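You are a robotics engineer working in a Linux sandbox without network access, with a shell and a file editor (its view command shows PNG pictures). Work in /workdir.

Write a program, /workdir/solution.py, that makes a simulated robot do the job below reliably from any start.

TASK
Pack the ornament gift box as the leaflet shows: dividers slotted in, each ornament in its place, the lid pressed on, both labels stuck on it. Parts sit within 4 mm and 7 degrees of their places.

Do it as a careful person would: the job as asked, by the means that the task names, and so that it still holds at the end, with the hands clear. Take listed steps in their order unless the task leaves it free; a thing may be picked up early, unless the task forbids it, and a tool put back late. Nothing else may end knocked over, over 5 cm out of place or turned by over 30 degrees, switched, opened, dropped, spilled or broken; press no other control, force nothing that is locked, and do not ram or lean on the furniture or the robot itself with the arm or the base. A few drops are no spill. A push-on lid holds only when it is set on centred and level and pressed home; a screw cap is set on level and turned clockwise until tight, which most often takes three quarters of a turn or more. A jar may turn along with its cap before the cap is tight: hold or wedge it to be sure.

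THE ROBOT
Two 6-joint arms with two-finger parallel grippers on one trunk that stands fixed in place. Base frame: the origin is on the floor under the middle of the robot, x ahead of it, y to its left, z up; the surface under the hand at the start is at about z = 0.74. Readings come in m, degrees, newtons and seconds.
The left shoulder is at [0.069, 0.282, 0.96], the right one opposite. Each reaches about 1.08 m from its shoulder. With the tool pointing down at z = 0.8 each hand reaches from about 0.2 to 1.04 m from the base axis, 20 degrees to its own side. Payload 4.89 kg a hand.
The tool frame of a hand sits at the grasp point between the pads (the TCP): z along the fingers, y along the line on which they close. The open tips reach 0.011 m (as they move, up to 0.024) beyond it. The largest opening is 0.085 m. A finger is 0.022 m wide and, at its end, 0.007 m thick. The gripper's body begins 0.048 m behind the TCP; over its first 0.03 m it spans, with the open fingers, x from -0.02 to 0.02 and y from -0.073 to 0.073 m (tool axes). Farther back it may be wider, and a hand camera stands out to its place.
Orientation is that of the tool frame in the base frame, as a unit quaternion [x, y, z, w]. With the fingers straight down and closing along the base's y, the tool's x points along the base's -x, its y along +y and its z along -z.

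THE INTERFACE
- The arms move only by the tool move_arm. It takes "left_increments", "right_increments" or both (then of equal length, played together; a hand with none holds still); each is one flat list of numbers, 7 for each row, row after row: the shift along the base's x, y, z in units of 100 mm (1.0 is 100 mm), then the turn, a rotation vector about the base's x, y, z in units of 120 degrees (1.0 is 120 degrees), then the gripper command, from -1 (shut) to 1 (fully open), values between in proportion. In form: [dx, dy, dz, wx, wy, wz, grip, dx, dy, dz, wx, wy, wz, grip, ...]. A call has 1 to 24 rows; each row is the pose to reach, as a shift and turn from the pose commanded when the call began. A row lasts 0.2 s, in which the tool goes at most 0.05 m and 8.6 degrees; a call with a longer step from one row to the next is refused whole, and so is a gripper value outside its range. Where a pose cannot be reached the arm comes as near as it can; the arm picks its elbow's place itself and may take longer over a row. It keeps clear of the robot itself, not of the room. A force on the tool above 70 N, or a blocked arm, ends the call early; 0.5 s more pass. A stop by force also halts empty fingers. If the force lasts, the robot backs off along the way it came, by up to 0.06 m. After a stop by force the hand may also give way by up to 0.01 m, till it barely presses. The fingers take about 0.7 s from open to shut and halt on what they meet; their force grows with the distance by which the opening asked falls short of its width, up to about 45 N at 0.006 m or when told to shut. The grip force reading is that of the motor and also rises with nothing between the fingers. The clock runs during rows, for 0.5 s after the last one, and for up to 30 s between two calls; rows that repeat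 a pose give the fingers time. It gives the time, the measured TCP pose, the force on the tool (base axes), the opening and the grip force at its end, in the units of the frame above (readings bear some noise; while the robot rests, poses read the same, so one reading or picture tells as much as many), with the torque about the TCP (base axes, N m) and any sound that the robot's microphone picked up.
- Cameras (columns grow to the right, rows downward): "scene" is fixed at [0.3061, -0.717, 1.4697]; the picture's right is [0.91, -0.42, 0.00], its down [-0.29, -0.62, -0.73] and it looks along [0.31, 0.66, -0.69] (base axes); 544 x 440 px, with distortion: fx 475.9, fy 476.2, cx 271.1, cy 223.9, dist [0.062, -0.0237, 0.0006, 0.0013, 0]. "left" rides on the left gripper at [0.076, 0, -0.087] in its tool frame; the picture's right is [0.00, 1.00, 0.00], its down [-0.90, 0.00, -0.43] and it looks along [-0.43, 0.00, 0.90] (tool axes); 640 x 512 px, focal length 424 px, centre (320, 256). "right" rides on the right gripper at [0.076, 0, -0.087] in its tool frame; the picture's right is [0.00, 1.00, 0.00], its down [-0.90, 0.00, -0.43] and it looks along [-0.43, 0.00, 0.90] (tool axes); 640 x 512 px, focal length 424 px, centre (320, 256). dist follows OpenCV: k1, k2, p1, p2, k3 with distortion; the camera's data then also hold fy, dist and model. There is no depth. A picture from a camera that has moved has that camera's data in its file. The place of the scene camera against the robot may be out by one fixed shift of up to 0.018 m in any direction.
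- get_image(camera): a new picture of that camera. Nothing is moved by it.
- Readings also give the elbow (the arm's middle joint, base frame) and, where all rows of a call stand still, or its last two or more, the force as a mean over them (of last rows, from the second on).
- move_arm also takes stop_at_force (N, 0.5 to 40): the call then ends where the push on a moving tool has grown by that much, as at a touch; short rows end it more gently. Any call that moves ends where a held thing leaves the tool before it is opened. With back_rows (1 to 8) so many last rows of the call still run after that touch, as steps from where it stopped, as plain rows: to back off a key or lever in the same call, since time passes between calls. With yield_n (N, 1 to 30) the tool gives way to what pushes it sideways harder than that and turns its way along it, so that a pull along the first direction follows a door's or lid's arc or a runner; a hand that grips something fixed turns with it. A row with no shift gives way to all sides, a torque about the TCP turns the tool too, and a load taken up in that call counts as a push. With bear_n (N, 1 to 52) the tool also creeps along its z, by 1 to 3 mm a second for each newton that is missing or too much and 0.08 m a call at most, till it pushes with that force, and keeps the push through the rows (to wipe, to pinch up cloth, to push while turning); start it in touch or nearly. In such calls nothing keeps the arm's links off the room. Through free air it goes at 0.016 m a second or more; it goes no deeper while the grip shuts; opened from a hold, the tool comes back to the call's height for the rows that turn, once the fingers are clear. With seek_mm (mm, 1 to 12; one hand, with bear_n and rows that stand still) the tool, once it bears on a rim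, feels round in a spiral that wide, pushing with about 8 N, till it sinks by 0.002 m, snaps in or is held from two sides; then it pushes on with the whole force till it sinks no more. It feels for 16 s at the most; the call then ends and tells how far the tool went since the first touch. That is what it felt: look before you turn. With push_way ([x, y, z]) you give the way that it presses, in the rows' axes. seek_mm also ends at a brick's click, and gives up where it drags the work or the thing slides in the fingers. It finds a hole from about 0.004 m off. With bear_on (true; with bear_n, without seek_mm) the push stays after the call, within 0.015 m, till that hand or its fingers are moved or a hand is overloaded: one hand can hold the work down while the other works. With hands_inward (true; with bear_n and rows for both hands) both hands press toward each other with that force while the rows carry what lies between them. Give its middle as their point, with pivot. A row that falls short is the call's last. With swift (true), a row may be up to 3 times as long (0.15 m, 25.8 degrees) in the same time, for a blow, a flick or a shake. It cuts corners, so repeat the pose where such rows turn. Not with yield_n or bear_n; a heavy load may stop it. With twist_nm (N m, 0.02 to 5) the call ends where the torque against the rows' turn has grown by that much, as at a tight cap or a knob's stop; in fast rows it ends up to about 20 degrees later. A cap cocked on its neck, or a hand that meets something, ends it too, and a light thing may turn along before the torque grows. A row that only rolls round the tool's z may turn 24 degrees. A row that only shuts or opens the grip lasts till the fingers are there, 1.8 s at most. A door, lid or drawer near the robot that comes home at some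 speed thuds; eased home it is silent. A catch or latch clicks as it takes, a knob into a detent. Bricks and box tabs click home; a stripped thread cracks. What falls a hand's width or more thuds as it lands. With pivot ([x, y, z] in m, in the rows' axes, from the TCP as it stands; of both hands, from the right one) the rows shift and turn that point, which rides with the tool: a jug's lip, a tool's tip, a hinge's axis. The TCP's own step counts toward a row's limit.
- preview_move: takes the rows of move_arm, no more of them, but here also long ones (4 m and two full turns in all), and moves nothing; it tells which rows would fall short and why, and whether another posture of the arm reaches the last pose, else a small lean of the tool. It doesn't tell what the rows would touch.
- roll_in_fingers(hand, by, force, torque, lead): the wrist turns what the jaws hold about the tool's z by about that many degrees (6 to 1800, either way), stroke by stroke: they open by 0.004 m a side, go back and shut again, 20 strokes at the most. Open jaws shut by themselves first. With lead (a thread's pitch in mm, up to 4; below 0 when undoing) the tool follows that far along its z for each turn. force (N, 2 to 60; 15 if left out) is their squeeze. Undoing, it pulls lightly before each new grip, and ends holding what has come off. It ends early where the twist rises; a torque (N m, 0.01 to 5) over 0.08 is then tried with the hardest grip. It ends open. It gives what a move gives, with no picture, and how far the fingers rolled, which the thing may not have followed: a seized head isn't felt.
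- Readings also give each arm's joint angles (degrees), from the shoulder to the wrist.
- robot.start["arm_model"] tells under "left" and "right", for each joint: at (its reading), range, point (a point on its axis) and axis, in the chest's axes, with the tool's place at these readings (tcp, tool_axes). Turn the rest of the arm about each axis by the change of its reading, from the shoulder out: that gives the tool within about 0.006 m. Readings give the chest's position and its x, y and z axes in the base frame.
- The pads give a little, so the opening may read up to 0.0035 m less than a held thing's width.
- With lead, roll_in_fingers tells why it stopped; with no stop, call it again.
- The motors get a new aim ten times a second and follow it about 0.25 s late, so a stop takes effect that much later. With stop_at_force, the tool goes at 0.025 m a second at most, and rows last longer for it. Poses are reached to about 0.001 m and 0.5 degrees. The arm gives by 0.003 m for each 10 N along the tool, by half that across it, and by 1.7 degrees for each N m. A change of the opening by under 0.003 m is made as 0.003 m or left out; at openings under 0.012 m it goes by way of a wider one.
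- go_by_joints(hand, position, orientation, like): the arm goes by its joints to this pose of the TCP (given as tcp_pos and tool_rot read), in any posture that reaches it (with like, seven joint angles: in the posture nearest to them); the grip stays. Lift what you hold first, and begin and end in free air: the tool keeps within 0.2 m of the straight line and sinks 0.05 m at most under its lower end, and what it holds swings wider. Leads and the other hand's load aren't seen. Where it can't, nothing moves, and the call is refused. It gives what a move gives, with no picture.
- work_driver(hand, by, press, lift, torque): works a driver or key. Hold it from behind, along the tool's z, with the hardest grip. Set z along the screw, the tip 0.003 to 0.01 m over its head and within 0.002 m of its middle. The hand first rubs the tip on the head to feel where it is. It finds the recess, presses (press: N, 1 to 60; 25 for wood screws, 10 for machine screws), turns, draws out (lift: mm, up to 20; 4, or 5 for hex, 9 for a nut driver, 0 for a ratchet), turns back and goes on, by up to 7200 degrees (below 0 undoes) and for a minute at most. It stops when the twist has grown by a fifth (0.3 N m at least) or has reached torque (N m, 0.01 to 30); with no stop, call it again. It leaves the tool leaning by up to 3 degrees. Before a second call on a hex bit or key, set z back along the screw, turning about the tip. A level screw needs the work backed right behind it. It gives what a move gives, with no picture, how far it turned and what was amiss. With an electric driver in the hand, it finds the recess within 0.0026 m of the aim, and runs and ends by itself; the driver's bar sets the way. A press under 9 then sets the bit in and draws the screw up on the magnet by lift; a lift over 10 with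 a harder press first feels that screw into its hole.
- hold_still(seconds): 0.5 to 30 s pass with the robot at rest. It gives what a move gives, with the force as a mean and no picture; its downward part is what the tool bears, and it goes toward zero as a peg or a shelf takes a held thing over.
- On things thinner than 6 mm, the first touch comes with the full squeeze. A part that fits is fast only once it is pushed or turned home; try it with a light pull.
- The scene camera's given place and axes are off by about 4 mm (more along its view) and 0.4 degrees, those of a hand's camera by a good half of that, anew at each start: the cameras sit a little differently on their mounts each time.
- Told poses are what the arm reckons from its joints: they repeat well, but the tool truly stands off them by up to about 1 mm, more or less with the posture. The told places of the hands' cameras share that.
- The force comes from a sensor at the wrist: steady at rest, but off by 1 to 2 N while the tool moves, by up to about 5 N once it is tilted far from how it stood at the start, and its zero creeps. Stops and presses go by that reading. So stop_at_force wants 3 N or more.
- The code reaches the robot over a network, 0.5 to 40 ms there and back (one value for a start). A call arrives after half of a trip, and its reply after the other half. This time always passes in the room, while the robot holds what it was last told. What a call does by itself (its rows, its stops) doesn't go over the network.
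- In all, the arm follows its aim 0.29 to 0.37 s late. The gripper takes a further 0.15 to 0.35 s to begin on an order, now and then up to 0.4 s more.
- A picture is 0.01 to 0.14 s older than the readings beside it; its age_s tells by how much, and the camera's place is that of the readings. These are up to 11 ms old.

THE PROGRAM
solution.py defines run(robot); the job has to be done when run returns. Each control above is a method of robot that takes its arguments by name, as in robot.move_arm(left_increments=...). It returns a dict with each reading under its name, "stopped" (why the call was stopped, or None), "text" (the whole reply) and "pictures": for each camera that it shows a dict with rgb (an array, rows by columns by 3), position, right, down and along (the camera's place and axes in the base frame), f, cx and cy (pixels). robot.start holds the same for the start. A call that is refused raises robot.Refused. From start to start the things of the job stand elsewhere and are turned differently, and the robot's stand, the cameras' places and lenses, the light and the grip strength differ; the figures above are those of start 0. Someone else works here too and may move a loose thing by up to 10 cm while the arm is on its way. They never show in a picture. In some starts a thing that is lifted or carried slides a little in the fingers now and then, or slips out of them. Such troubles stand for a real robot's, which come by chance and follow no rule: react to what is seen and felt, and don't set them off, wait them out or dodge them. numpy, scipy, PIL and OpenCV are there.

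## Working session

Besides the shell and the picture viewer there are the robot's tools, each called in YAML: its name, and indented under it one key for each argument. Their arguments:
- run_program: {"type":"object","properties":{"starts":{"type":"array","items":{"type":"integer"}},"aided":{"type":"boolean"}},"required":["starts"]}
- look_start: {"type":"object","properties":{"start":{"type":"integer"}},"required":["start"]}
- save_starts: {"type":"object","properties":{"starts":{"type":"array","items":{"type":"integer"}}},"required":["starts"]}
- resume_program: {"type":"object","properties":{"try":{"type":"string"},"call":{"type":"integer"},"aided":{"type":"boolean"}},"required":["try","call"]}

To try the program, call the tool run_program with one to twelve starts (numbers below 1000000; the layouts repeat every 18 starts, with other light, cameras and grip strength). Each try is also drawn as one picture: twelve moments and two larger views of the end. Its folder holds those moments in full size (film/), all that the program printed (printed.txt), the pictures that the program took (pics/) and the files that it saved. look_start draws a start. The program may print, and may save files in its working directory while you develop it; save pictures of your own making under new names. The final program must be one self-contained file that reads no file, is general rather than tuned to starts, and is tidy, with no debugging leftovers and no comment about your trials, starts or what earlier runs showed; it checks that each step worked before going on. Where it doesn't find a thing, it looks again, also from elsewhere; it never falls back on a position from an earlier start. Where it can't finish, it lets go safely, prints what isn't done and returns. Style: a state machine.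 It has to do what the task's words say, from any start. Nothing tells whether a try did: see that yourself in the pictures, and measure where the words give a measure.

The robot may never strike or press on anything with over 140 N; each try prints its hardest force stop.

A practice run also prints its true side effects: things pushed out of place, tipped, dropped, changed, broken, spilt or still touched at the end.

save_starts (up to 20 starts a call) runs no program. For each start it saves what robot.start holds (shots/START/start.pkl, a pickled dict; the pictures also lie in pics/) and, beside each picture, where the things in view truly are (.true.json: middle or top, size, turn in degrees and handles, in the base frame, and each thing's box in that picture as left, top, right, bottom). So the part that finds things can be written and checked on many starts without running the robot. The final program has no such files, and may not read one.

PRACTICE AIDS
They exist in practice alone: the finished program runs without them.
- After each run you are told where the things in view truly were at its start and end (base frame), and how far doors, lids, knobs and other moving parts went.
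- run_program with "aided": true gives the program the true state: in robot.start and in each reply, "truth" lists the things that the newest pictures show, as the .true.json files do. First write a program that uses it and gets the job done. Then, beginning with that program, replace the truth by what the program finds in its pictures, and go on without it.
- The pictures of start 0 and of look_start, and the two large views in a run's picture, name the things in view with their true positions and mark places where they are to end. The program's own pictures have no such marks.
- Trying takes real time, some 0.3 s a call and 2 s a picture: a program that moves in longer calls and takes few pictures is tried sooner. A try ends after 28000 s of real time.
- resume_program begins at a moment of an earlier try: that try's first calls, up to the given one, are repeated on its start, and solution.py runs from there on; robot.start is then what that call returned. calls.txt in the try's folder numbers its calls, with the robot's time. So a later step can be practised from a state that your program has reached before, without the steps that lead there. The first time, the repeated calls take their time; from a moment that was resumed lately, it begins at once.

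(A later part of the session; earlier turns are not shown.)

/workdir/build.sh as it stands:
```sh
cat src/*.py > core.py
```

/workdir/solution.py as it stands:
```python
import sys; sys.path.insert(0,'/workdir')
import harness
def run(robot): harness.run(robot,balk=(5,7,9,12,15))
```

run_program:
  starts: [169,172]
  aided: true

```text
start 169: the program ran to its end; ended at 1413 s after 730 calls; force stops 0; side effects: none; picture: runs/119_start169/film.png
truly, at the start (base frame, m): large kraft tray middle [0.67, 0.025, 0.762], turned -90.0 degrees; long divider middle [0.794, 0.014, 0.764], turned -95.0 degrees; short divider middle [0.828, 0.011, 0.764], turned -95.0 degrees; short divider middle [0.862, 0.009, 0.764], turned -95.0 degrees; red bauble middle [0.493, 0.402, 0.76], turned -143.0 degrees; red bauble middle [0.663, 0.25, 0.766], turned -90.0 degrees; gold bauble middle [0.409, 0.154, 0.76], turned -32.0 degrees; gold bauble middle [0.643, 0.189, 0.764], turned -60.0 degrees; red yarn ball middle [0.824, 0.358, 0.76], turned 122.0 degrees; red yarn ball middle [0.831, 0.427, 0.76], turned 52.0 degrees; gilded pine cone middle [0.723, 0.37, 0.759], turned 180.0 degrees; gilded pine cone middle [0.723, 0.25, 0.759], turned 0.0 degrees; berry sprig middle [0.527, 0.071, 0.754], turned 9.0 degrees; cinnamon bundle middle [0.737, 0.506, 0.752], turned 39.0 degrees; berry sprig middle [0.817, 0.24, 0.758], turned 97.0 degrees; cinnamon bundle middle [0.994, 0.297, 0.752], turned 141.0 degrees
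truly, at the end (base frame, m): large kraft tray middle [0.672, 0.026, 0.762], turned -90.0 degrees; long divider middle [0.672, 0.027, 0.762], turned -90.0 degrees; short divider middle [0.672, 0.084, 0.762], turned -180.0 degrees; short divider middle [0.673, -0.031, 0.762], turned -180.0 degrees; red bauble middle [0.733, -0.06, 0.763], turned -40.0 degrees; red bauble middle [0.612, 0.112, 0.763], turned -169.0 degrees; gold bauble middle [0.613, -0.06, 0.763], turned 83.0 degrees; gold bauble middle [0.732, 0.114, 0.763], turned 159.0 degrees; red yarn ball middle [0.697, 0.112, 0.76], turned 24.0 degrees; red yarn ball middle [0.648, -0.057, 0.76], turned -85.0 degrees; gilded pine cone middle [0.698, -0.058, 0.76], turned -1.0 degrees; gilded pine cone middle [0.647, 0.111, 0.76], turned -178.0 degrees; berry sprig middle [0.651, 0.026, 0.758], turned -180.0 degrees; cinnamon bundle middle [0.733, 0.027, 0.756], turned -89.0 degrees; berry sprig middle [0.695, 0.026, 0.758], turned 0.0 degrees; cinnamon bundle middle [0.612, 0.025, 0.756], turned 90.0 degrees
The box is packed.
calls 730 pics 156 t 1412.7

start 172: the program ran to its end; ended at 1477 s after 749 calls; force stops 0; side effects: none; picture: runs/119_start172/film.png
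truly, at the start (base frame, m): large kraft tray middle [0.525, -0.004, 0.762], turned 124.0 degrees; long divider middle [0.814, 0.046, 0.764], turned -111.0 degrees; short divider middle [0.846, 0.034, 0.764], turned -111.0 degrees; short divider middle [0.878, 0.022, 0.764], turned -111.0 degrees; red bauble middle [0.514, 0.184, 0.76], turned -7.0 degrees; red bauble middle [0.738, -0.014, 0.76], turned 80.0 degrees; gold bauble middle [0.907, 0.21, 0.764], turned -176.0 degrees; gold bauble middle [0.729, 0.133, 0.76], turned 116.0 degrees; red yarn ball middle [0.849, 0.233, 0.76], turned 60.0 degrees; red yarn ball middle [1.006, 0.402, 0.756], turned 176.0 degrees; gilded pine cone middle [0.773, 0.37, 0.759], turned 180.0 degrees; gilded pine cone middle [0.773, 0.25, 0.759], turned 0.0 degrees; berry sprig middle [0.775, 0.462, 0.757], turned -170.0 degrees; cinnamon bundle middle [0.624, 0.433, 0.756], turned -2.0 degrees; berry sprig middle [1.003, 0.325, 0.754], turned -111.0 degrees; cinnamon bundle middle [0.926, 0.47, 0.752], turned -163.0 degrees
truly, at the end (base frame, m): large kraft tray middle [0.529, -0.001, 0.762], turned 124.0 degrees; long divider middle [0.529, -0.001, 0.762], turned -56.0 degrees; short divider middle [0.497, 0.046, 0.762], turned -146.0 degrees; short divider middle [0.561, -0.049, 0.762], turned -146.0 degrees; red bauble middle [0.431, 0.035, 0.763], turned -89.0 degrees; red bauble middle [0.626, -0.04, 0.763], turned -10.0 degrees; gold bauble middle [0.526, -0.107, 0.763], turned 106.0 degrees; gold bauble middle [0.53, 0.103, 0.763], turned 139.0 degrees; red yarn ball middle [0.502, 0.082, 0.76], turned 14.0 degrees; red yarn ball middle [0.556, -0.086, 0.76], turned 172.0 degrees; gilded pine cone middle [0.596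, -0.057, 0.76], turned 32.0 degrees; gilded pine cone middle [0.461, 0.054, 0.76], turned -145.0 degrees; berry sprig middle [0.51, -0.013, 0.758], turned -146.0 degrees; cinnamon bundle middle [0.478, -0.035, 0.756], turned -57.0 degrees; berry sprig middle [0.547, 0.01, 0.758], turned 34.0 degrees; cinnamon bundle middle [0.579, 0.032, 0.756], turned 124.0 degrees
The box is packed.
calls 749 pics 161 t 1477.0
```

```bash
cd /workdir && python3 judge.py 119; grep -h -B1 -A5 "recover>find" runs/119_start172/log.txt | cut -c1-150 | head -50; grep -hv "^ \|^#" runs/119_*/log.txt | sort | uniq -c; awk 'length>120' core.py; python3 -m pyflakes core.py 2>&1 | head; wc core.py; python3 - <<'EOF'
import re,collections
s=open('core.py').read()
c=collections.Counter(re.findall(r'\w+',s))
print([n for n in re.findall(r'^\s*(?:def|class) (\w+)',s,re.M)+re.findall(r'^([A-Z_]+) =',s,re.M) if c[n]<2])
print([n for n in set(re.findall(r'self\.(\w+) =',s)) if c[n]<3])
EOF
sed -n 1,40p core.py
```

```text
119_start169 12
119_start172 12
red 4 mean [ 0.  -1.3  0.  50.2] sd [0.9 1.  0.  0.8] max 2.3
gold 4 mean [ 0.4 -1.2  0.  49.2] sd [0.7 1.1 0.  0.4] max 2.7
yarn 4 mean [ 0.6 -0.1  0.  16. ] sd [1.2 0.8 0.  0. ] max 2.0
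cone 4 mean [ 0.5  0.2 -0.1 90. ] sd [0.7 0.7 1.5 0. ] max 1.6
sprig 4 mean [ 0.5  0.2 -0.1  0. ] sd [0.3 0.9 0.4 0. ] max 1.3
cinnamon 4 mean [-0.1  0.2 -0.1  0. ] sd [0.3 0.6 0.5 0. ] max 0.9
the second pine cone: test balk
   recover>find @175 cpu 0
   find>pick @186 cpu 6
   pick>place @195 cpu 0 right lean 0 yaw -55 open 47 w 29.6 
   place>check @201 cpu 1 trayerr [-0.8 -0.9 -0.5]
   check>correct @203 cpu 1 err [-0.6  7.5 -3.5] trayerr [-1.  -0.2  0.2] TRUE [0.3 8.1 0. ] tilt 90
   correct>check @207 cpu 0 push
--
the second yarn ball: test balk
   recover>find @274 cpu 0
   find>pick @285 cpu 1
   pick>place @293 cpu 0 right lean 0 yaw 30 open 49 w 25.8 
   place>check @299 cpu 0 trayerr [-0.8  0.2  0.3]
   check>correct @301 cpu 1 err [-0.7  9.2  0. ] trayerr [-0.5 -0.2  0.2] TRUE [-0.4  8.6  0. ] tilt 29
   correct>check @305 cpu 0 push
--
the second gold bauble: test balk
   recover>find @349 cpu 0
   find>pick @361 cpu 1
   pick>place @370 cpu 0 left lean 11 yaw -47 open 51 w 35.0 
   place>check @376 cpu 1 trayerr [ 0.2 -0.1 -0.3]
   check>done @378 cpu 1 err [-0.1  0.   0. ] seen 0.1 0.0 trayerr [ 0.1 -0.4 -0.4] TRUE [-1.1 -0.1  0. ] tilt 49
#10 the first red bauble  @378 t=756
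--
the first cinnamon bundle: test balk
   recover>find @444 cpu 0
   find>pick @454 cpu 2
   pick>place @462 cpu 0 left lean 0 yaw -56 open 42 w 28.1 
   place>check @471 cpu 1 trayerr [ 0.1 -0.3 -0.3]
   check>correct @473 cpu 1 err [  0.2 -12.6   0.1] trayerr [-0.  -0.3 -0.3] TRUE [  0.8 -12.7   0. ] tilt 0
   correct>check @477 cpu 0 push
--
the second berry sprig: test balk
   recover>find @573 cpu 0
   find>pick @583 cpu 2
   pick>place @592 cpu 0 left lean 0 yaw -57 open 44 w 25.8 
   place>check @598 cpu 1 trayerr [ 0.1 -0.2 -0.3]
   check>correct @600 cpu 1 err [-0.2  8.9 -1.2] trayerr [-0.2 -0.  -0.3] TRUE [-0.4  9.4  0. ] tilt 0
   correct>check @604 cpu 0 push
      2 The box is packed.
      1 calls 730 pics 156 t 1412.7
      1 calls 749 pics 161 t 1477.0
      4 the first cinnamon bundle: test balk
      4 the second berry sprig: test balk
      4 the second gold bauble: test balk
      4 the second pine cone: test balk
      4 the second yarn ball: test balk
python3.13: No module named pyflakes
  3075  17713 155743 core.py
[]
['told_pos']
"""Packs the ornament gift box: dividers, ornaments, lid and labels, in the leaflet's order.

Everything is found with the hand cameras, by fitting the known shapes of the parts to their pictures.
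Each step of the leaflet is a small state machine (find, pick, place, check, and states that put things
right), which `carry_out` runs. Lengths are in metres and angles in degrees unless it says otherwise.
"""
import itertools
from collections import Counter
from contextlib import suppress
from copy import copy
from dataclasses import dataclass, replace
from enum import Enum
from functools import cached_property, lru_cache

import cv2
import numpy as np
from scipy.ndimage import map_coordinates
from scipy.optimize import least_squares
from scipy.spatial.transform import Rotation

MM = 0.001
UP = np.array([0.0, 0.0, 1.0])
TABLE = 0.74
FLOOR = TABLE + 0.004                       # inside of the tray
RIM = TABLE + 0.044
DOWNWARD = np.diag([-1.0, 1.0, -1.0])       # tool axes at yaw 0
CAMERA_AT = np.array([0.076, 0.0, -0.087])  # in tool axes
CAMERA_ALONG = np.array([-0.431, 0.0, 0.902])


# ------------------------------------------------------------------ geometry

def turn(vector):
    """Rotation matrix of a rotation vector in degrees."""
    return Rotation.from_rotvec(vector, degrees=True).as_matrix()


def spin(yaw):
    return turn([0.0, 0.0, yaw])
```

```bash
cd /workdir && sh build.sh && cp core.py solution.py && rm -rf tmp/src_120 && cp -r src tmp/src_120 && grep -n "open(\|pickle\|truth\|import os\|start[0-9]" solution.py; cat un.py endcheck.py t_215.py; head -3 end106.txt
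```

```text
# offline views of an unaided run
import sys,json,glob; sys.path.insert(0,'/workdir')
from viz import *
from PIL import Image
class Run:
    def __init__(s,d,tray):
        s.d=glob.glob('/workdir/runs/'+d)[0]+'/pics/'; s.files={int(f[-13:].split('/')[-1].split('_')[0]):f for f in sorted(glob.glob(s.d+'*.png')) if '/000_' not in f}
        s.ns=sorted(s.files); s.mount={'left':np.zeros(6),'right':np.zeros(6)}; s.grey={'left':None,'right':None}
        for h in s.mount: s.grey[h]=table_grey([s.view(n) for n in s.ns[:6] if s.hand(n)==h])
        s.tray=Frame(np.array([tray[0]*MM,tray[1]*MM,RIM]),tray[2])
        for ns in (s.ns[6:10],s.ns[10:14]):
            vs=[s.view(n) for n in ns]; sh,fr=zip(*(fit_at_any_depth(v,TRAY_FINE,s.tray) for v in vs))
            s.mount[s.hand(ns[0])],s.tray,e=calibrate(vs,TRAY_FINE,fr)
    def hand(s,n): return s.files[n].split('_')[-1][:-4]
    def view(s,n,opening=OPEN):
        P=json.load(open(s.files[n][:-3]+'json')); P['rgb']=np.array(Image.open(s.files[n]).convert('RGB')); return View(P,opening,s.mount[s.hand(n)],s.grey[s.hand(n)])
    def track(s,v,reach=.008):
        _,f=home_in([v],TRAY_FINE,s.tray,reach,400*reach); sh,f=fit_outline([v],TRAY_FINE,f,both_ways=True)
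        if sh>.3: s.tray=f
        return sh
import sys, numpy as np
G={'R':(85.9,61.3),'G':(85.9,-61.3),'Y':(84,-24.8),'C':(83.7,24.8),'N':(0,60.4),'S':(0,21.7),'L':(0,0),'D':(57.3,0),'P':(68.3,52.2),'W':(68,-52.3),'K':(0,0)}
wrap=lambda a,p=360:(a+p/2)%p-p/2
for line in open(sys.argv[1]):
    if not line.strip(): continue
    name,*items=line.split(); items=[(i[0],*map(float,i[1:].split(','))) for i in items]
    _,tx,ty,ta=items[0]; c,s=np.cos(np.radians(ta)),np.sin(np.radians(ta)); worst=[]; wa=0
    for k,x,y,*a in items[1:]:
        p=np.array([c*(x-tx)+s*(y-ty),-s*(x-tx)+c*(y-ty)]); g=np.array(G[k],float); sg=1 if p@g>=0 else -1
        e=np.linalg.norm(sg*p-g); an=0
        if k in 'CS': an=wrap(a[0]-90-ta-(0 if sg>0 else 180))
        elif k in 'NLPWK': an=wrap(a[0]-ta,180)
        elif k=='D': an=wrap(a[0]-90-ta,180)
        worst.append((round(e,1),k)); wa=max(wa,abs(an))
    print(name,len(items),'worst mm',*['%s%.1f'%(k,e) for e,k in sorted(worst)[::-1][:3]],'worst deg',wa)
from un import *
import sys
R=Run('106_start215',(579,-3,167))
for n in R.ns:
    if not 240<n<500: continue
    v=R.view(n); t0=R.tray
    if not .2<v.pos[2]-RIM<.3 : continue
    sh=R.track(v)
    if sh<.3: continue
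    o=''
    for kind,sx,sy in (('gold',1,-1),('gold',-1,1),('red',1,1),('red',-1,-1)):
        g=R.tray.place((sx*.0843,sy*.0613,FLOOR-RIM+.0175))
        if not v.sees(g[None]).all() or length(v.project(g)-v.centre)>150: continue
        s,f=fit_ornament([v],kind,Frame(g,0.),z_play=.01)
        if s>.5: o+=' %s%+d %s'%(kind,sx,((f.pos-g)@R.tray.axes*1000*[sx,sy,1])[:2].round(1))
    print(n,R.hand(n),(R.tray.pos[:2]*1000).round(1),round(R.tray.yaw,1),o)
210 T562,-73,82 L562,-72,82 D570,-15,-7 D554,-129,-8 R611,-166 R514,19 G491,-150 G633,3 Y528,-154 Y597,7 C576,-160,-9 S585,-76,-7 N501,-64,-98 S541,-70,172 N623,-80,-97 P519,1,-98
211 T619,6,77 L619,6,-103 D632,62,167 D606,-50,167 R658,-91 R580,104 G698,76 G541,-64 Y575,-70 Y662,83 C624,-80,-14 C614,94,168 S597,12,167 N679,-7,-103 S640,1,-13 N559,20,76
212 T608,-62,110 L609,-62,-70 D589,-9,-160 D628,-116,-160 R694,-122 R523,-4 G581,-164 G636,40 Y613,-151 Y604,25 C660,-132,19 C556,8,-159 S629,-54,20 N665,-42,-70 S587,-69,-160 N550,-83,-70
```

run_program:
  starts: [222,223,224,225,226,227,228,229,230,231,232,233]

```text
start 222: the program ran to its end; ended at 1251 s after 595 calls; force stops 0; side effects: none; picture: runs/120_start222/film.png
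truly, at the start (base frame, m): large kraft tray middle [0.63, -0.041, 0.762], turned -10.0 degrees; long divider middle [0.838, -0.016, 0.764], turned -90.0 degrees; short divider middle [0.872, -0.016, 0.764], turned -90.0 degrees; short divider middle [0.906, -0.016, 0.764], turned -90.0 degrees; red bauble middle [0.571, 0.378, 0.76], turned 68.0 degrees; red bauble middle [0.657, 0.098, 0.76], turned 83.0 degrees; gold bauble middle [0.706, 0.23, 0.764], turned -105.0 degrees; gold bauble middle [0.502, 0.184, 0.76], turned -94.0 degrees; red yarn ball middle [0.761, 0.09, 0.756], turned -51.0 degrees; red yarn ball middle [0.559, 0.272, 0.756], turned -1.0 degrees; gilded pine cone middle [0.773, 0.32, 0.759], turned 180.0 degrees; gilded pine cone middle [0.773, 0.2, 0.759], turned 0.0 degrees; berry sprig middle [0.858, 0.456, 0.754], turned -62.0 degrees; cinnamon bundle middle [0.842, 0.33, 0.756], turned -92.0 degrees; berry sprig middle [0.828, 0.198, 0.758], turned 0.0 degrees; cinnamon bundle middle [0.993, 0.295, 0.752], turned 132.0 degrees
truly, at the end (base frame, m): large kraft tray middle [0.632, -0.042, 0.762], turned -10.0 degrees; long divider middle [0.633, -0.042, 0.762], turned 170.0 degrees; short divider middle [0.577, -0.032, 0.762], turned -100.0 degrees; short divider middle [0.69, -0.052, 0.762], turned -100.0 degrees; red bauble middle [0.727, 0.002, 0.763], turned 65.0 degrees; red bauble middle [0.538, -0.086, 0.763], turned 65.0 degrees; gold bauble middle [0.706, -0.116, 0.763], turned 100.0 degrees; gold bauble middle [0.559, 0.032, 0.763], turned -83.0 degrees; red yarn ball middle [0.556, -0.003, 0.761], turned -15.0 degrees; red yarn ball middle [0.71, -0.08, 0.76], turned 1.0 degrees; gilded pine cone middle [0.718, -0.032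, 0.76], turned 78.0 degrees; gilded pine cone middle [0.544, -0.052, 0.76], turned -99.0 degrees; berry sprig middle [0.636, -0.02, 0.758], turned 80.0 degrees; cinnamon bundle middle [0.621, -0.101, 0.756], turned -11.0 degrees; berry sprig middle [0.627, -0.063, 0.758], turned -100.0 degrees; cinnamon bundle middle [0.644, 0.018, 0.756], turned 170.0 degrees
The box is packed.

start 223: the program ran to its end; ended at 1211 s after 564 calls; force stops 0; side effects: none; picture: runs/120_start223/film.png
truly, at the start (base frame, m): large kraft tray middle [0.67, 0.025, 0.762], turned -90.0 degrees; long divider middle [0.794, 0.014, 0.764], turned -95.0 degrees; short divider middle [0.828, 0.011, 0.764], turned -95.0 degrees; short divider middle [0.862, 0.009, 0.764], turned -95.0 degrees; red bauble middle [0.493, 0.402, 0.76], turned -143.0 degrees; red bauble middle [0.663, 0.25, 0.766], turned -90.0 degrees; gold bauble middle [0.409, 0.154, 0.76], turned -32.0 degrees; gold bauble middle [0.643, 0.189, 0.764], turned -60.0 degrees; red yarn ball middle [0.824, 0.358, 0.76], turned 122.0 degrees; red yarn ball middle [0.831, 0.427, 0.76], turned 52.0 degrees; gilded pine cone middle [0.723, 0.37, 0.759], turned 180.0 degrees; gilded pine cone middle [0.723, 0.25, 0.759], turned 0.0 degrees; berry sprig middle [0.527, 0.071, 0.754], turned 9.0 degrees; cinnamon bundle middle [0.737, 0.506, 0.752], turned 39.0 degrees; berry sprig middle [0.817, 0.24, 0.758], turned 97.0 degrees; cinnamon bundle middle [0.994, 0.297, 0.752], turned 141.0 degrees
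truly, at the end (base frame, m): large kraft tray middle [0.674, 0.026, 0.762], turned -91.0 degrees; long divider middle [0.674, 0.024, 0.762], turned -91.0 degrees; short divider middle [0.674, 0.082, 0.762], turned 180.0 degrees; short divider middle [0.673, -0.033, 0.762], turned -180.0 degrees; red bauble middle [0.733, -0.061, 0.763], turned -40.0 degrees; red bauble middle [0.614, 0.11, 0.763], turned -171.0 degrees; gold bauble middle [0.612, -0.061, 0.763], turned 108.0 degrees; gold bauble middle [0.734, 0.111, 0.763], turned 157.0 degrees; red yarn ball middle [0.698, 0.109, 0.76], turned 27.0 degrees; red yarn ball middle [0.647, -0.059, 0.76], turned -38.0 degrees; gilded pine cone middle [0.697, -0.059, 0.76], turned -2.0 degrees; gilded pine cone middle [0.649, 0.11, 0.76], turned -179.0 degrees; berry sprig middle [0.651, 0.026, 0.758], turned 179.0 degrees; cinnamon bundle middle [0.735, 0.025, 0.756], turned -90.0 degrees; berry sprig middle [0.695, 0.023, 0.758], turned -1.0 degrees; cinnamon bundle middle [0.613, 0.025, 0.756], turned 89.0 degrees
The box is packed.

start 224: the program ran to its end; ended at 1201 s after 562 calls; force stops 0; side effects: none; picture: runs/120_start224/film.png
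truly, at the start (base frame, m): large kraft tray middle [0.662, -0.011, 0.762], turned 5.0 degrees; long divider middle [0.829, -0.058, 0.764], turned -79.0 degrees; short divider middle [0.862, -0.052, 0.764], turned -79.0 degrees; short divider middle [0.896, -0.045, 0.764], turned -79.0 degrees; red bauble middle [0.995, 0.304, 0.76], turned -84.0 degrees; red bauble middle [0.746, 0.421, 0.76], turned -143.0 degrees; gold bauble middle [0.46, 0.214, 0.76], turned 66.0 degrees; gold bauble middle [0.592, 0.231, 0.76], turned 51.0 degrees; red yarn ball middle [0.892, 0.118, 0.756], turned -155.0 degrees; red yarn ball middle [0.488, 0.34, 0.756], turned -113.0 degrees; gilded pine cone middle [0.773, 0.32, 0.759], turned 180.0 degrees; gilded pine cone middle [0.773, 0.2, 0.759], turned 0.0 degrees; berry sprig middle [0.828, 0.324, 0.758], turned 0.0 degrees; cinnamon bundle middle [1.004, 0.39, 0.752], turned 144.0 degrees; berry sprig middle [0.573, 0.432, 0.754], turned -12.0 degrees; cinnamon bundle middle [0.917, 0.214, 0.756], turned 178.0 degrees
truly, at the end (base frame, m): large kraft tray middle [0.665, -0.013, 0.762], turned 5.0 degrees; long divider middle [0.666, -0.013, 0.762], turned -175.0 degrees; short divider middle [0.723, -0.008, 0.762], turned -85.0 degrees; short divider middle [0.609, -0.018, 0.762], turned -86.0 degrees; red bauble middle [0.583, -0.08, 0.763], turned 66.0 degrees; red bauble middle [0.745, 0.054, 0.763], turned 90.0 degrees; gold bauble middle [0.575, 0.04, 0.763], turned 99.0 degrees; gold bauble middle [0.755, -0.066, 0.763], turned -101.0 degrees; red yarn ball middle [0.751, -0.031, 0.76], turned -140.0 degrees; red yarn ball middle [0.58, 0.004, 0.76], turned -89.0 degrees; gilded pine cone middle [0.583, -0.046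, 0.76], turned -84.0 degrees; gilded pine cone middle [0.746, 0.019, 0.76], turned 94.0 degrees; berry sprig middle [0.663, 0.008, 0.758], turned 95.0 degrees; cinnamon bundle middle [0.67, -0.074, 0.756], turned -176.0 degrees; berry sprig middle [0.667, -0.036, 0.758], turned -85.0 degrees; cinnamon bundle middle [0.659, 0.047, 0.756], turned -175.0 degrees
The box is packed.

start 225: the program ran to its end; ended at 1217 s after 586 calls; force stops 0; side effects: none; picture: runs/120_start225/film.png
truly, at the start (base frame, m): large kraft tray middle [0.579, -0.052, 0.762], turned 3.0 degrees; long divider middle [0.774, -0.123, 0.764], turned -108.0 degrees; short divider middle [0.806, -0.133, 0.764], turned -108.0 degrees; short divider middle [0.839, -0.143, 0.764], turned -108.0 degrees; red bauble middle [0.586, 0.366, 0.764], turned -52.0 degrees; red bauble middle [0.85, 0.432, 0.76], turned -161.0 degrees; gold bauble middle [0.624, 0.152, 0.76], turned 83.0 degrees; gold bauble middle [0.496, 0.169, 0.76], turned -129.0 degrees; red yarn ball middle [0.748, 0.091, 0.756], turned -80.0 degrees; red yarn ball middle [0.589, 0.167, 0.76], turned -90.0 degrees; gilded pine cone middle [0.723, 0.32, 0.759], turned 180.0 degrees; gilded pine cone middle [0.723, 0.2, 0.759], turned 0.0 degrees; berry sprig middle [0.914, 0.316, 0.754], turned -24.0 degrees; cinnamon bundle middle [0.787, 0.323, 0.756], turned -74.0 degrees; berry sprig middle [0.778, 0.198, 0.758], turned 0.0 degrees; cinnamon bundle middle [0.837, 0.197, 0.756], turned -90.0 degrees
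truly, at the end (base frame, m): large kraft tray middle [0.582, -0.052, 0.762], turned 3.0 degrees; long divider middle [0.583, -0.052, 0.762], turned -177.0 degrees; short divider middle [0.64, -0.049, 0.762], turned -87.0 degrees; short divider middle [0.525, -0.055, 0.762], turned -87.0 degrees; red bauble middle [0.663, 0.013, 0.763], turned 119.0 degrees; red bauble middle [0.499, -0.116, 0.763], turned -84.0 degrees; gold bauble middle [0.49, 0.004, 0.763], turned 105.0 degrees; gold bauble middle [0.672, -0.107, 0.763], turned 86.0 degrees; red yarn ball middle [0.496, -0.032, 0.76], turned -48.0 degrees; red yarn ball middle [0.668, -0.072, 0.76], turned -62.0 degrees; gilded pine cone middle [0.5, -0.081, 0.76], turned -86.0 degrees; gilded pine cone middle [0.663, -0.023, 0.76], turned 92.0 degrees; berry sprig middle [0.582, -0.074, 0.758], turned -88.0 degrees; cinnamon bundle middle [0.585, -0.112, 0.756], turned 2.0 degrees; berry sprig middle [0.581, -0.029, 0.758], turned 93.0 degrees; cinnamon bundle middle [0.579, 0.01, 0.756], turned 3.0 degrees
The box is packed.

start 226: the program ran to its end; ended at 1266 s after 597 calls; force stops 0; side effects: none; picture: runs/120_start226/film.png
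truly, at the start (base frame, m): large kraft tray middle [0.525, -0.004, 0.762], turned 124.0 degrees; long divider middle [0.814, 0.046, 0.764], turned -111.0 degrees; short divider middle [0.846, 0.034, 0.764], turned -111.0 degrees; short divider middle [0.878, 0.022, 0.764], turned -111.0 degrees; red bauble middle [0.514, 0.184, 0.76], turned -7.0 degrees; red bauble middle [0.738, -0.014, 0.76], turned 80.0 degrees; gold bauble middle [0.907, 0.21, 0.764], turned -176.0 degrees; gold bauble middle [0.729, 0.133, 0.76], turned 116.0 degrees; red yarn ball middle [0.849, 0.233, 0.76], turned 60.0 degrees; red yarn ball middle [1.006, 0.402, 0.756], turned 176.0 degrees; gilded pine cone middle [0.773, 0.37, 0.759], turned 180.0 degrees; gilded pine cone middle [0.773, 0.25, 0.759], turned 0.0 degrees; berry sprig middle [0.775, 0.462, 0.757], turned -170.0 degrees; cinnamon bundle middle [0.624, 0.433, 0.756], turned -2.0 degrees; berry sprig middle [1.003, 0.325, 0.754], turned -111.0 degrees; cinnamon bundle middle [0.926, 0.47, 0.752], turned -163.0 degrees
truly, at the end (base frame, m): large kraft tray middle [0.526, -0.006, 0.762], turned 124.0 degrees; long divider middle [0.525, -0.005, 0.762], turned -56.0 degrees; short divider middle [0.493, 0.043, 0.762], turned -146.0 degrees; short divider middle [0.557, -0.052, 0.762], turned -146.0 degrees; red bauble middle [0.428, 0.032, 0.763], turned -67.0 degrees; red bauble middle [0.624, -0.044, 0.763], turned -11.0 degrees; gold bauble middle [0.523, -0.11, 0.763], turned 105.0 degrees; gold bauble middle [0.528, 0.099, 0.763], turned 139.0 degrees; red yarn ball middle [0.498, 0.079, 0.76], turned 15.0 degrees; red yarn ball middle [0.553, -0.089, 0.76], turned 76.0 degrees; gilded pine cone middle [0.591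, -0.059, 0.76], turned 33.0 degrees; gilded pine cone middle [0.459, 0.05, 0.76], turned -145.0 degrees; berry sprig middle [0.506, -0.018, 0.758], turned -146.0 degrees; cinnamon bundle middle [0.474, -0.039, 0.756], turned -56.0 degrees; berry sprig middle [0.544, 0.006, 0.758], turned 34.0 degrees; cinnamon bundle middle [0.576, 0.028, 0.756], turned 124.0 degrees
The box is packed.

start 227: the program ran to its end; ended at 1182 s after 561 calls; force stops 0; side effects: none; picture: runs/120_start227/film.png
truly, at the start (base frame, m): large kraft tray middle [0.426, -0.063, 0.762], turned 175.0 degrees; long divider middle [0.667, -0.069, 0.764], turned -70.0 degrees; short divider middle [0.699, -0.058, 0.764], turned -70.0 degrees; short divider middle [0.731, -0.046, 0.764], turned -70.0 degrees; red bauble middle [0.413, 0.112, 0.76], turned -166.0 degrees; red bauble middle [0.532, 0.163, 0.764], turned -172.0 degrees; gold bauble middle [0.514, 0.446, 0.76], turned -75.0 degrees; gold bauble middle [0.353, 0.32, 0.76], turned 82.0 degrees; red yarn ball middle [0.532, 0.071, 0.756], turned 90.0 degrees; red yarn ball middle [0.354, 0.173, 0.756], turned -77.0 degrees; gilded pine cone middle [0.623, 0.32, 0.759], turned 180.0 degrees; gilded pine cone middle [0.623, 0.2, 0.759], turned 0.0 degrees; berry sprig middle [0.678, 0.324, 0.758], turned 0.0 degrees; cinnamon bundle middle [0.764, 0.305, 0.756], turned -137.0 degrees; berry sprig middle [0.622, 0.07, 0.754], turned -92.0 degrees; cinnamon bundle middle [0.742, 0.162, 0.756], turned 122.0 degrees
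truly, at the end (base frame, m): large kraft tray middle [0.425, -0.063, 0.762], turned 175.0 degrees; long divider middle [0.425, -0.064, 0.762], turned 175.0 degrees; short divider middle [0.368, -0.058, 0.762], turned -95.0 degrees; short divider middle [0.482, -0.069, 0.762], turned -95.0 degrees; red bauble middle [0.334, -0.116, 0.763], turned -130.0 degrees; red bauble middle [0.516, -0.012, 0.763], turned 49.0 degrees; gold bauble middle [0.507, -0.133, 0.763], turned -113.0 degrees; gold bauble middle [0.344, 0.004, 0.763], turned 90.0 degrees; red yarn ball middle [0.343, -0.031, 0.76], turned 108.0 degrees; red yarn ball middle [0.506, -0.095, 0.76], turned -36.0 degrees; gilded pine cone middle [0.51, -0.046, 0.76], turned 84.0 degrees; gilded pine cone middle [0.338, -0.081, 0.76], turned -94.0 degrees; berry sprig middle [0.427, -0.04, 0.758], turned 85.0 degrees; cinnamon bundle middle [0.429, -0.003, 0.756], turned 175.0 degrees; berry sprig middle [0.424, -0.086, 0.758], turned -95.0 degrees; cinnamon bundle middle [0.418, -0.124, 0.756], turned 175.0 degrees
The box is packed.

start 228: the program ran to its end; ended at 1246 s after 583 calls; force stops 0; side effects: none; picture: runs/120_start228/film.png
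truly, at the start (base frame, m): large kraft tray middle [0.553, -0.073, 0.762], turned 82.0 degrees; long divider middle [0.753, -0.077, 0.764], turned -57.0 degrees; short divider middle [0.781, -0.059, 0.764], turned -57.0 degrees; short divider middle [0.81, -0.04, 0.764], turned -57.0 degrees; red bauble middle [0.799, 0.216, 0.764], turned -15.0 degrees; red bauble middle [0.663, 0.16, 0.764], turned -114.0 degrees; gold bauble middle [0.492, 0.35, 0.76], turned 162.0 degrees; gold bauble middle [0.689, 0.097, 0.76], turned 99.0 degrees; red yarn ball middle [0.627, 0.083, 0.756], turned -54.0 degrees; red yarn ball middle [0.512, 0.086, 0.756], turned 105.0 degrees; gilded pine cone middle [0.723, 0.32, 0.759], turned 180.0 degrees; gilded pine cone middle [0.723, 0.2, 0.759], turned 0.0 degrees; berry sprig middle [0.821, 0.439, 0.754], turned -106.0 degrees; cinnamon bundle middle [0.933, 0.231, 0.752], turned -3.0 degrees; berry sprig middle [0.815, 0.142, 0.758], turned 103.0 degrees; cinnamon bundle middle [0.953, 0.317, 0.752], turned 2.0 degrees
truly, at the end (base frame, m): large kraft tray middle [0.584, -0.061, 0.762], turned 83.0 degrees; long divider middle [0.584, -0.06, 0.762], turned 83.0 degrees; short divider middle [0.59, -0.003, 0.762], turned -6.0 degrees; short divider middle [0.577, -0.117, 0.762], turned -7.0 degrees; red bauble middle [0.634, -0.153, 0.763], turned -139.0 degrees; gold bauble middle [0.514, -0.139, 0.763], turned 23.0 degrees; gold bauble middle [0.653, 0.018, 0.763], turned -20.0 degrees; red yarn ball middle [0.618, 0.021, 0.76], turned -78.0 degrees; red yarn ball middle [0.549, -0.142, 0.76], turned 64.0 degrees; gilded pine cone middle [0.599, -0.146, 0.76], turned -8.0 degrees; gilded pine cone middle [0.569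, 0.026, 0.76], turned 174.0 degrees; berry sprig middle [0.606, -0.064, 0.758], turned -7.0 degrees; cinnamon bundle middle [0.523, -0.053, 0.756], turned -97.0 degrees; berry sprig middle [0.562, -0.058, 0.758], turned 173.0 degrees; cinnamon bundle middle [0.645, -0.068, 0.756], turned -96.0 degrees; striped price label middle [0.539, 0.014, 0.786], turned -96.0 degrees
The box is packed.

start 229: the program ran to its end; ended at 813 s after 256 calls; force stops 0; side effects: none; picture: runs/120_start229/film.png
truly, at the start (base frame, m): large kraft tray middle [0.621, 0.005, 0.762], turned 77.0 degrees; long divider middle [0.78, 0.03, 0.764], turned -106.0 degrees; short divider middle [0.813, 0.02, 0.764], turned -106.0 degrees; short divider middle [0.846, 0.011, 0.764], turned -106.0 degrees; red bauble middle [0.659, 0.482, 0.764], turned 12.0 degrees; red bauble middle [0.482, 0.218, 0.76], turned -92.0 degrees; gold bauble middle [0.718, 0.179, 0.76], turned -129.0 degrees; gold bauble middle [0.736, 0.472, 0.764], turned -173.0 degrees; red yarn ball middle [0.573, 0.517, 0.756], turned 41.0 degrees; red yarn ball middle [0.635, 0.344, 0.76], turned -179.0 degrees; gilded pine cone middle [0.773, 0.42, 0.759], turned 180.0 degrees; gilded pine cone middle [0.773, 0.3, 0.759], turned 0.0 degrees; berry sprig middle [0.615, 0.176, 0.754], turned 77.0 degrees; cinnamon bundle middle [0.953, 0.466, 0.754], turned -21.0 degrees; berry sprig middle [0.869, 0.265, 0.758], turned 57.0 degrees; cinnamon bundle middle [0.982, 0.365, 0.752], turned -119.0 degrees
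truly, at the end (base frame, m): large kraft tray middle [0.621, 0.004, 0.762], turned 77.0 degrees; long divider middle [0.621, 0.004, 0.762], turned -103.0 degrees; short divider middle [0.634, 0.06, 0.762], turned 167.0 degrees; red bauble middle [0.659, 0.482, 0.764], turned 12.0 degrees; gold bauble middle [0.718, 0.179, 0.76], turned -129.0 degrees; gold bauble middle [0.736, 0.472, 0.764], turned -173.0 degrees; red yarn ball middle [0.635, 0.344, 0.76], turned -179.0 degrees; gilded pine cone middle [0.773, 0.42, 0.759], turned 180.0 degrees; gilded pine cone middle [0.773, 0.3, 0.759], turned 0.0 degrees; berry sprig middle [0.615, 0.176, 0.754], turned 77.0 degrees; cinnamon bundle middle [0.953, 0.466, 0.754], turned -21.0 degrees; berry sprig middle [0.869, 0.265, 0.758], turned 57.0 degrees; cinnamon bundle middle [0.982, 0.365, 0.752], turned -119.0 degrees; striped price label middle [0.664, -0.169, 0.78], turned -37.0 degrees; plain caution label middle [0.625, -0.22, 0.78], turned -37.0 degrees; clear rosette lid middle [0.845, -0.21, 0.766], turned -90.0 degrees
the first short divider: the right arm stopped in row 6 (right hand): the held thing left the tool
the first short divider: the fingers closed to 0.0 mm
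Not done: the second short divider (it was not found); the first pine cone (not begun); the second pine cone (not begun); the first yarn ball (not begun); the second yarn ball (not begun); the first gold bauble (not begun); the second gold bauble (not begun); the first red bauble (not begun); the second red bauble (not begun); the first cinnamon bundle (not begun); the second cinnamon bundle (not begun); the first berry sprig (not begun); the second berry sprig (not begun); straightening the first gold bauble (not begun); straightening the second gold bauble (not begun); straightening the first red bauble (not begun); straightening the second red bauble (not begun); the lid (not begun); the price label (not begun); the caution label (not begun)

start 230: the program ran to its end; ended at 1388 s after 639 calls; force stops 0; side effects: none; picture: runs/120_start230/film.png
truly, at the start (base frame, m): large kraft tray middle [0.606, -0.061, 0.762], turned 110.0 degrees; long divider middle [0.848, -0.025, 0.764], turned -90.0 degrees; short divider middle [0.882, -0.025, 0.764], turned -90.0 degrees; short divider middle [0.916, -0.025, 0.764], turned -90.0 degrees; red bauble middle [0.422, 0.11, 0.76], turned -156.0 degrees; red bauble middle [0.691, 0.168, 0.764], turned 8.0 degrees; gold bauble middle [0.886, 0.089, 0.76], turned -74.0 degrees; gold bauble middle [0.641, 0.144, 0.764], turned -85.0 degrees; red yarn ball middle [0.638, 0.444, 0.756], turned 102.0 degrees; red yarn ball middle [0.53, 0.136, 0.756], turned -120.0 degrees; gilded pine cone middle [0.775, 0.319, 0.759], turned -178.0 degrees; gilded pine cone middle [0.779, 0.199, 0.759], turned 2.0 degrees; berry sprig middle [0.501, 0.316, 0.754], turned -98.0 degrees; cinnamon bundle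 middle [0.932, 0.36, 0.755], turned -24.0 degrees; berry sprig middle [0.793, 0.1, 0.757], turned 23.0 degrees; cinnamon bundle middle [0.892, 0.223, 0.756], turned -92.0 degrees
truly, at the end (base frame, m): large kraft tray middle [0.548, -0.05, 0.762], turned 111.0 degrees; long divider middle [0.548, -0.049, 0.762], turned -69.0 degrees; short divider middle [0.528, 0.004, 0.762], turned -159.0 degrees; short divider middle [0.568, -0.103, 0.762], turned -159.0 degrees; red bauble middle [0.462, 0.009, 0.763], turned 145.0 degrees; red bauble middle [0.636, -0.11, 0.763], turned -82.0 degrees; gold bauble middle [0.523, -0.152, 0.763], turned -160.0 degrees; gold bauble middle [0.575, 0.051, 0.763], turned -165.0 degrees; red yarn ball middle [0.556, -0.138, 0.76], turned 3.0 degrees; red yarn ball middle [0.543, 0.037, 0.76], turned -161.0 degrees; gilded pine cone middle [0.601, -0.119, 0.76], turned 19.0 degrees; gilded pine cone middle [0.495, 0.018, 0.76], turned -158.0 degrees; berry sprig middle [0.57, -0.043, 0.758], turned 21.0 degrees; cinnamon bundle middle [0.605, -0.028, 0.756], turned -68.0 degrees; berry sprig middle [0.529, -0.059, 0.758], turned -159.0 degrees; cinnamon bundle middle [0.491, -0.071, 0.756], turned -70.0 degrees
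the first short divider: it caught on the way in
The box is packed.

start 231: the program ran to its end; ended at 1173 s after 573 calls; force stops 0; side effects: none; picture: runs/120_start231/film.png
truly, at the start (base frame, m): large kraft tray middle [0.439, -0.077, 0.762], turned -38.0 degrees; long divider middle [0.659, -0.115, 0.764], turned -108.0 degrees; short divider middle [0.691, -0.126, 0.764], turned -108.0 degrees; short divider middle [0.724, -0.136, 0.764], turned -108.0 degrees; red bauble middle [0.832, 0.32, 0.76], turned -126.0 degrees; red bauble middle [0.717, 0.253, 0.764], turned -145.0 degrees; gold bauble middle [0.642, 0.077, 0.76], turned 90.0 degrees; gold bauble middle [0.475, 0.136, 0.764], turned 177.0 degrees; red yarn ball middle [0.422, 0.118, 0.756], turned -95.0 degrees; red yarn ball middle [0.494, 0.358, 0.76], turned -119.0 degrees; gilded pine cone middle [0.623, 0.32, 0.759], turned 180.0 degrees; gilded pine cone middle [0.623, 0.2, 0.759], turned 0.0 degrees; berry sprig middle [0.679, 0.396, 0.757], turned -125.0 degrees; cinnamon bundle middle [0.832, 0.26, 0.752], turned -177.0 degrees; berry sprig middle [0.3, 0.274, 0.754], turned -3.0 degrees; cinnamon bundle middle [0.682, 0.15, 0.756], turned 5.0 degrees
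truly, at the end (base frame, m): large kraft tray middle [0.439, -0.076, 0.762], turned -39.0 degrees; long divider middle [0.44, -0.076, 0.762], turned 141.0 degrees; short divider middle [0.396, -0.04, 0.762], turned -129.0 degrees; short divider middle [0.484, -0.113, 0.762], turned -129.0 degrees; red bauble middle [0.544, -0.084, 0.763], turned -156.0 degrees; red bauble middle [0.335, -0.069, 0.763], turned 148.0 degrees; gold bauble middle [0.468, -0.178, 0.763], turned -82.0 degrees; gold bauble middle [0.412, 0.024, 0.763], turned 179.0 degrees; red yarn ball middle [0.39, -0.004, 0.76], turned -111.0 degrees; red yarn ball middle [0.489, -0.149, 0.76], turned -148.0 degrees; gilded pine cone middle [0.518, -0.109, 0.76], turned 49.0 degrees; gilded pine cone middle [0.36, -0.043, 0.76], turned -128.0 degrees; berry sprig middle [0.455, -0.06, 0.758], turned 51.0 degrees; cinnamon bundle middle [0.479, -0.029, 0.756], turned 141.0 degrees; berry sprig middle [0.426, -0.093, 0.758], turned -129.0 degrees; cinnamon bundle middle [0.401, -0.123, 0.756], turned -40.0 degrees
The box is packed.

start 232: the program ran to its end; ended at 1222 s after 574 calls; force stops 0; side effects: none; picture: runs/120_start232/film.png
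truly, at the start (base frame, m): large kraft tray middle [0.393, 0.053, 0.762], turned -7.0 degrees; long divider middle [0.697, 0.093, 0.764], turned -89.0 degrees; short divider middle [0.731, 0.094, 0.764], turned -89.0 degrees; short divider middle [0.765, 0.095, 0.764], turned -89.0 degrees; red bauble middle [0.53, 0.471, 0.764], turned 17.0 degrees; red bauble middle [0.605, 0.204, 0.76], turned -4.0 degrees; gold bauble middle [0.621, 0.508, 0.76], turned 92.0 degrees; gold bauble middle [0.415, 0.396, 0.76], turned 83.0 degrees; red yarn ball middle [0.377, 0.518, 0.756], turned -66.0 degrees; red yarn ball middle [0.407, 0.261, 0.756], turned -101.0 degrees; gilded pine cone middle [0.628, 0.427, 0.759], turned -179.0 degrees; gilded pine cone middle [0.63, 0.307, 0.759], turned 1.0 degrees; berry sprig middle [0.606, 0.05, 0.754], turned 46.0 degrees; cinnamon bundle middle [0.76, 0.516, 0.755], turned -151.0 degrees; berry sprig middle [0.741, 0.345, 0.758], turned 12.0 degrees; cinnamon bundle middle [0.879, 0.399, 0.752], turned -89.0 degrees
truly, at the end (base frame, m): large kraft tray middle [0.393, 0.049, 0.762], turned -7.0 degrees; long divider middle [0.393, 0.049, 0.762], turned 173.0 degrees; short divider middle [0.336, 0.056, 0.762], turned -97.0 degrees; short divider middle [0.45, 0.042, 0.762], turned -96.0 degrees; red bauble middle [0.485, 0.099, 0.763], turned -162.0 degrees; red bauble middle [0.301, 0.0, 0.763], turned 10.0 degrees; gold bauble middle [0.471, -0.021, 0.763], turned -93.0 degrees; gold bauble middle [0.316, 0.12, 0.763], turned 78.0 degrees; red yarn ball middle [0.471, 0.014, 0.76], turned -84.0 degrees; red yarn ball middle [0.312, 0.083, 0.76], turned -78.0 degrees; gilded pine cone middle [0.479, 0.063, 0.76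], turned 82.0 degrees; gilded pine cone middle [0.307, 0.034, 0.76], turned -95.0 degrees; berry sprig middle [0.392, 0.026, 0.758], turned -97.0 degrees; cinnamon bundle middle [0.386, -0.012, 0.756], turned 173.0 degrees; berry sprig middle [0.396, 0.07, 0.758], turned 83.0 degrees; cinnamon bundle middle [0.4, 0.109, 0.756], turned -7.0 degrees
the long divider: the right arm stopped in row 4 (right hand): the held thing left the tool
The box is packed.

start 233: the program ran to its end; ended at 1237 s after 596 calls; force stops 0; side effects: none; picture: runs/120_start233/film.png
truly, at the start (base frame, m): large kraft tray middle [0.579, -0.003, 0.762], turned 167.0 degrees; long divider middle [0.848, -0.025, 0.764], turned -90.0 degrees; short divider middle [0.882, -0.025, 0.764], turned -90.0 degrees; short divider middle [0.916, -0.025, 0.764], turned -90.0 degrees; red bauble middle [0.562, 0.328, 0.756], turned -78.0 degrees; red bauble middle [0.778, -0.109, 0.76], turned -148.0 degrees; gold bauble middle [0.714, 0.331, 0.765], turned -166.0 degrees; gold bauble middle [0.792, 0.446, 0.76], turned -161.0 degrees; red yarn ball middle [0.598, 0.259, 0.756], turned 158.0 degrees; red yarn ball middle [0.508, 0.153, 0.756], turned -42.0 degrees; gilded pine cone middle [0.773, 0.32, 0.759], turned 180.0 degrees; gilded pine cone middle [0.773, 0.2, 0.759], turned 0.0 degrees; berry sprig middle [0.755, -0.009, 0.754], turned -20.0 degrees; cinnamon bundle middle [0.882, 0.297, 0.756], turned -177.0 degrees; berry sprig middle [0.869, 0.202, 0.758], turned 34.0 degrees; cinnamon bundle middle [1.011, 0.273, 0.752], turned -76.0 degrees
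truly, at the end (base frame, m): large kraft tray middle [0.577, -0.002, 0.762], turned 167.0 degrees; long divider middle [0.576, -0.002, 0.762], turned 167.0 degrees; short divider middle [0.52, 0.011, 0.762], turned -104.0 degrees; short divider middle [0.632, -0.015, 0.762], turned -103.0 degrees; red bauble middle [0.676, 0.037, 0.763], turned 58.0 degrees; red bauble middle [0.477, -0.041, 0.763], turned 98.0 degrees; gold bauble middle [0.509, 0.077, 0.763], turned -79.0 degrees; gold bauble middle [0.647, -0.08, 0.763], turned 69.0 degrees; red yarn ball middle [0.654, -0.045, 0.76], turned 155.0 degrees; red yarn ball middle [0.5, 0.042, 0.76], turned -33.0 degrees; gilded pine cone middle [0.664, 0.003, 0.76], turned 75.0 degrees; gilded pine cone middle [0.489, -0.006, 0.76], turned -102.0 degrees; berry sprig middle [0.572, -0.023, 0.758], turned -104.0 degrees; cinnamon bundle middle [0.562, -0.061, 0.756], turned 166.0 degrees; berry sprig middle [0.583, 0.019, 0.758], turned 76.0 degrees; cinnamon bundle middle [0.591, 0.058, 0.756], turned -13.0 degrees
The box is packed.
```

```bash
cd /workdir && cat > end120.txt <<'EOF'
222 T632,-42,-10 L633,-42,170 D577,-32,-100 D690,-52,-100 R727,2 R538,-86 G706,-116 G559,32 Y556,-3 Y710,-80 C718,-32,78 C544,-52,-99 S636,-20,80 N621,-101,-11 S627,-63,-100 N644,18,170
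223 T674,26,-91 L674,24,-91 D674,82,180 D673,-33,-180 R733,-61 R614,110 G612,-61 G734,111 Y698,109 Y647,-59 C697,-59,-2 C649,110,-179 S651,26,179 N735,25,-90 S695,23,-1 N613,25,89
224 T665,-13,5 L666,-13,-175 D723,-8,-85 D609,-18,-86 R583,-80 R745,54 G575,40 G755,-66 Y751,-31 Y580,4 C583,-46,-84 C746,19,94 S663,8,95 N670,-74,-176 S667,-36,-85 N659,47,-175
225 T582,-52,3 L583,-52,-177 D640,-49,-87 D525,-55,-87 R663,13 R499,-116 G490,4 G672,-107 Y496,-32 Y668,-72 C500,-81,-86 C663,-23,92 S582,-74,-88 N585,-112,2 S581,-29,93 N579,10,3
226 T526,-6,124 L525,-5,-56 D493,43,-146 D557,-52,-146 R428,32 R624,-44 G523,-110 G528,99 Y498,79 Y553,-89 C591,-59,33 C459,50,-145 S506,-18,-146 N474,-39,-56 S544,6,34 N576,28,124
227 T425,-63,175 L425,-64,175 D368,-58,-95 D482,-69,-95 R334,-116 R516,-12 G507,-133 G344,4 Y343,-31 Y506,-95 C510,-46,84 C338,-81,-94 S427,-40,85 N429,-3,175 S424,-86,-95 N418,-124,175
228 T584,-61,83 L584,-60,83 D590,-3,-6 D577,-117,-7 R634,-153 G514,-139 G653,18 Y618,21 Y549,-142 C599,-146,-8 C569,26,174 S606,-64,-7 N523,-53,-97 S562,-58,173 N645,-68,-96 P539,14,-96
230 T548,-50,111 L548,-49,-69 D528,4,-159 D568,-103,-159 R462,9 R636,-110 G523,-152 G575,51 Y556,-138 Y543,37 C601,-119,19 C495,18,-158 S570,-43,21 N605,-28,-68 S529,-59,-159 N491,-71,-70
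231 T439,-76,-39 L440,-76,141 D396,-40,-129 D484,-113,-129 R544,-84 R335,-69 G468,-178 G412,24 Y390,-4 Y489,-149 C518,-109,49 C360,-43,-128 S455,-60,51 N479,-29,141 S426,-93,-129 N401,-123,-40
232 T393,49,-7 L393,49,173 D336,56,-97 D450,42,-96 R485,99 R301,0 G471,-21 G316,120 Y471,14 Y312,83 C479,63,82 C307,34,-95 S392,26,-97 N386,-12,173 S396,70,83 N400,109,-7
233 T577,-2,167 L576,-2,167 D520,11,-104 D632,-15,-103 R676,37 R477,-41 G509,77 G647,-80 Y654,-45 Y500,42 C664,3,75 C489,-6,-102 S572,-23,-104 N562,-61,166 S583,19,76 N591,58,-13
EOF
python3 endcheck.py end120.txt; ls runs/120_start229/pics/*.png | sed 's/.*\///;s/.png//' | tr '\n' ' '; sed -n 55,140p runs/120_start229/calls.txt | cut -c1-150
```

```text
222 16 worst mm Y2.4 R1.9 N1.6 worst deg 2.0
223 16 worst mm R3.0 G2.8 S2.7 worst deg 2.0
224 16 worst mm R2.4 R1.6 S1.4 worst deg 1.0
225 16 worst mm G3.1 G2.0 R1.8 worst deg 1.0
226 16 worst mm C3.5 Y2.2 N2.1 worst deg 1.0
227 16 worst mm R2.6 G2.3 N1.9 worst deg 1.0
228 16 worst mm G2.6 Y1.9 P1.7 worst deg 1.0
230 16 worst mm R2.2 Y2.0 S1.9 worst deg 2.0
231 16 worst mm S2.5 G2.1 N2.0 worst deg 2.0
232 16 worst mm Y2.4 S2.2 R1.6 worst deg 2.0
233 16 worst mm R2.9 R2.1 G1.9 worst deg 2.0
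000_left 000_right 000_scene 004_right 008_left 010_left 015_right 017_right 020_right 024_left 026_left 030_left 032_left 036_right 039_right 043_right 045_right 048_right 050_right 053_right 062_right 064_right 077_right 086_right 089_right 099_right 101_right 104_right 106_right 111_left 137_left 139_left 141_left 144_left 147_left 155_left 166_left 175_left 181_right 184_left 186_left 190_right 192_right 194_right 198_right 200_right 202_right 204_right 207_right 215_right 218_left 220_left 223_right 225_right 227_right 233_left 235_left 237_left 240_left 242_left 246_left 248_left 250_left 252_left 259_right 262_left 264_left 267_right 269_right 271_right 275_right 277_right 279_right 282_right 284_right 287_right 289_right 55 163.5 s move_arm
56 164.6 s move_arm
57 165.7 s move_arm
58 166.8 s move_arm
59 169.2 s move_arm
60 170.9 s move_arm
61 172.2 s move_arm
62 174.3 s move_arm
63 174.3 s get_image
64 178.1 s move_arm
65 180.5 s move_arm
66 181.3 s move_arm
67 183.8 s move_arm
68 186.2 s move_arm
69 187.0 s move_arm
70 189.8 s move_arm
71 189.8 s get_image
72 193.8 s move_arm
73 193.8 s get_image
74 195.9 s move_arm
75 196.8 s move_arm
76 199.3 s move_arm
77 200.8 s move_arm
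78 201.8 s move_arm
79 203.9 s move_arm
80 205.6 s move_arm
81 211.7 s move_arm
82 211.7 s get_image
83 214.3 s move_arm
84 214.3 s get_image
85 218.4 s move_arm
86 218.4 s get_image
87 222.6 s move_arm
88 222.6 s get_image
89 257.7 s move_arm
90 258.8 s move_arm
91 263.1 s move_arm
92 263.2 s get_image
93 264.9 s move_arm
94 265.8 s move_arm
95 268.2 s move_arm
96 269.9 s move_arm
97 271.0 s move_arm
98 273.3 s move_arm
99 274.4 s move_arm
100 276.1 s move_arm
101 280.0 s move_arm
102 285.9 s move_arm
103 287.8 s move_arm
104 288.9 s move_arm
105 289.8 s move_arm
106 292.2 s move_arm
107 293.9 s move_arm
108 295.0 s move_arm
109 296.7 s move_arm
110 298.6 s move_arm
111 303.7 s move_arm
112 305.6 s move_arm
113 311.5 s move_arm
114 312.8 s move_arm
115 312.8 s get_image
116 315.3 s move_arm
117 315.4 s get_image
118 319.5 s move_arm
119 319.5 s get_image
120 323.5 s move_arm
121 323.5 s get_image
122 356.8 s move_arm
123 356.8 s get_image
124 358.7 s move_arm
125 359.6 s move_arm
126 362.1 s move_arm
127 363.6 s move_arm
128 364.6 s move_arm
129 366.3 s move_arm
130 368.6 s move_arm
131 368.6 s get_image
132 370.3 s move_arm
133 371.8 s move_arm
134 372.9 s move_arm
135 373.9 s move_arm
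136 375.0 s move_arm
137 377.5 s move_arm
138 379.4 s move_arm
139 380.7 s move_arm
140 383.0 s move_arm
```

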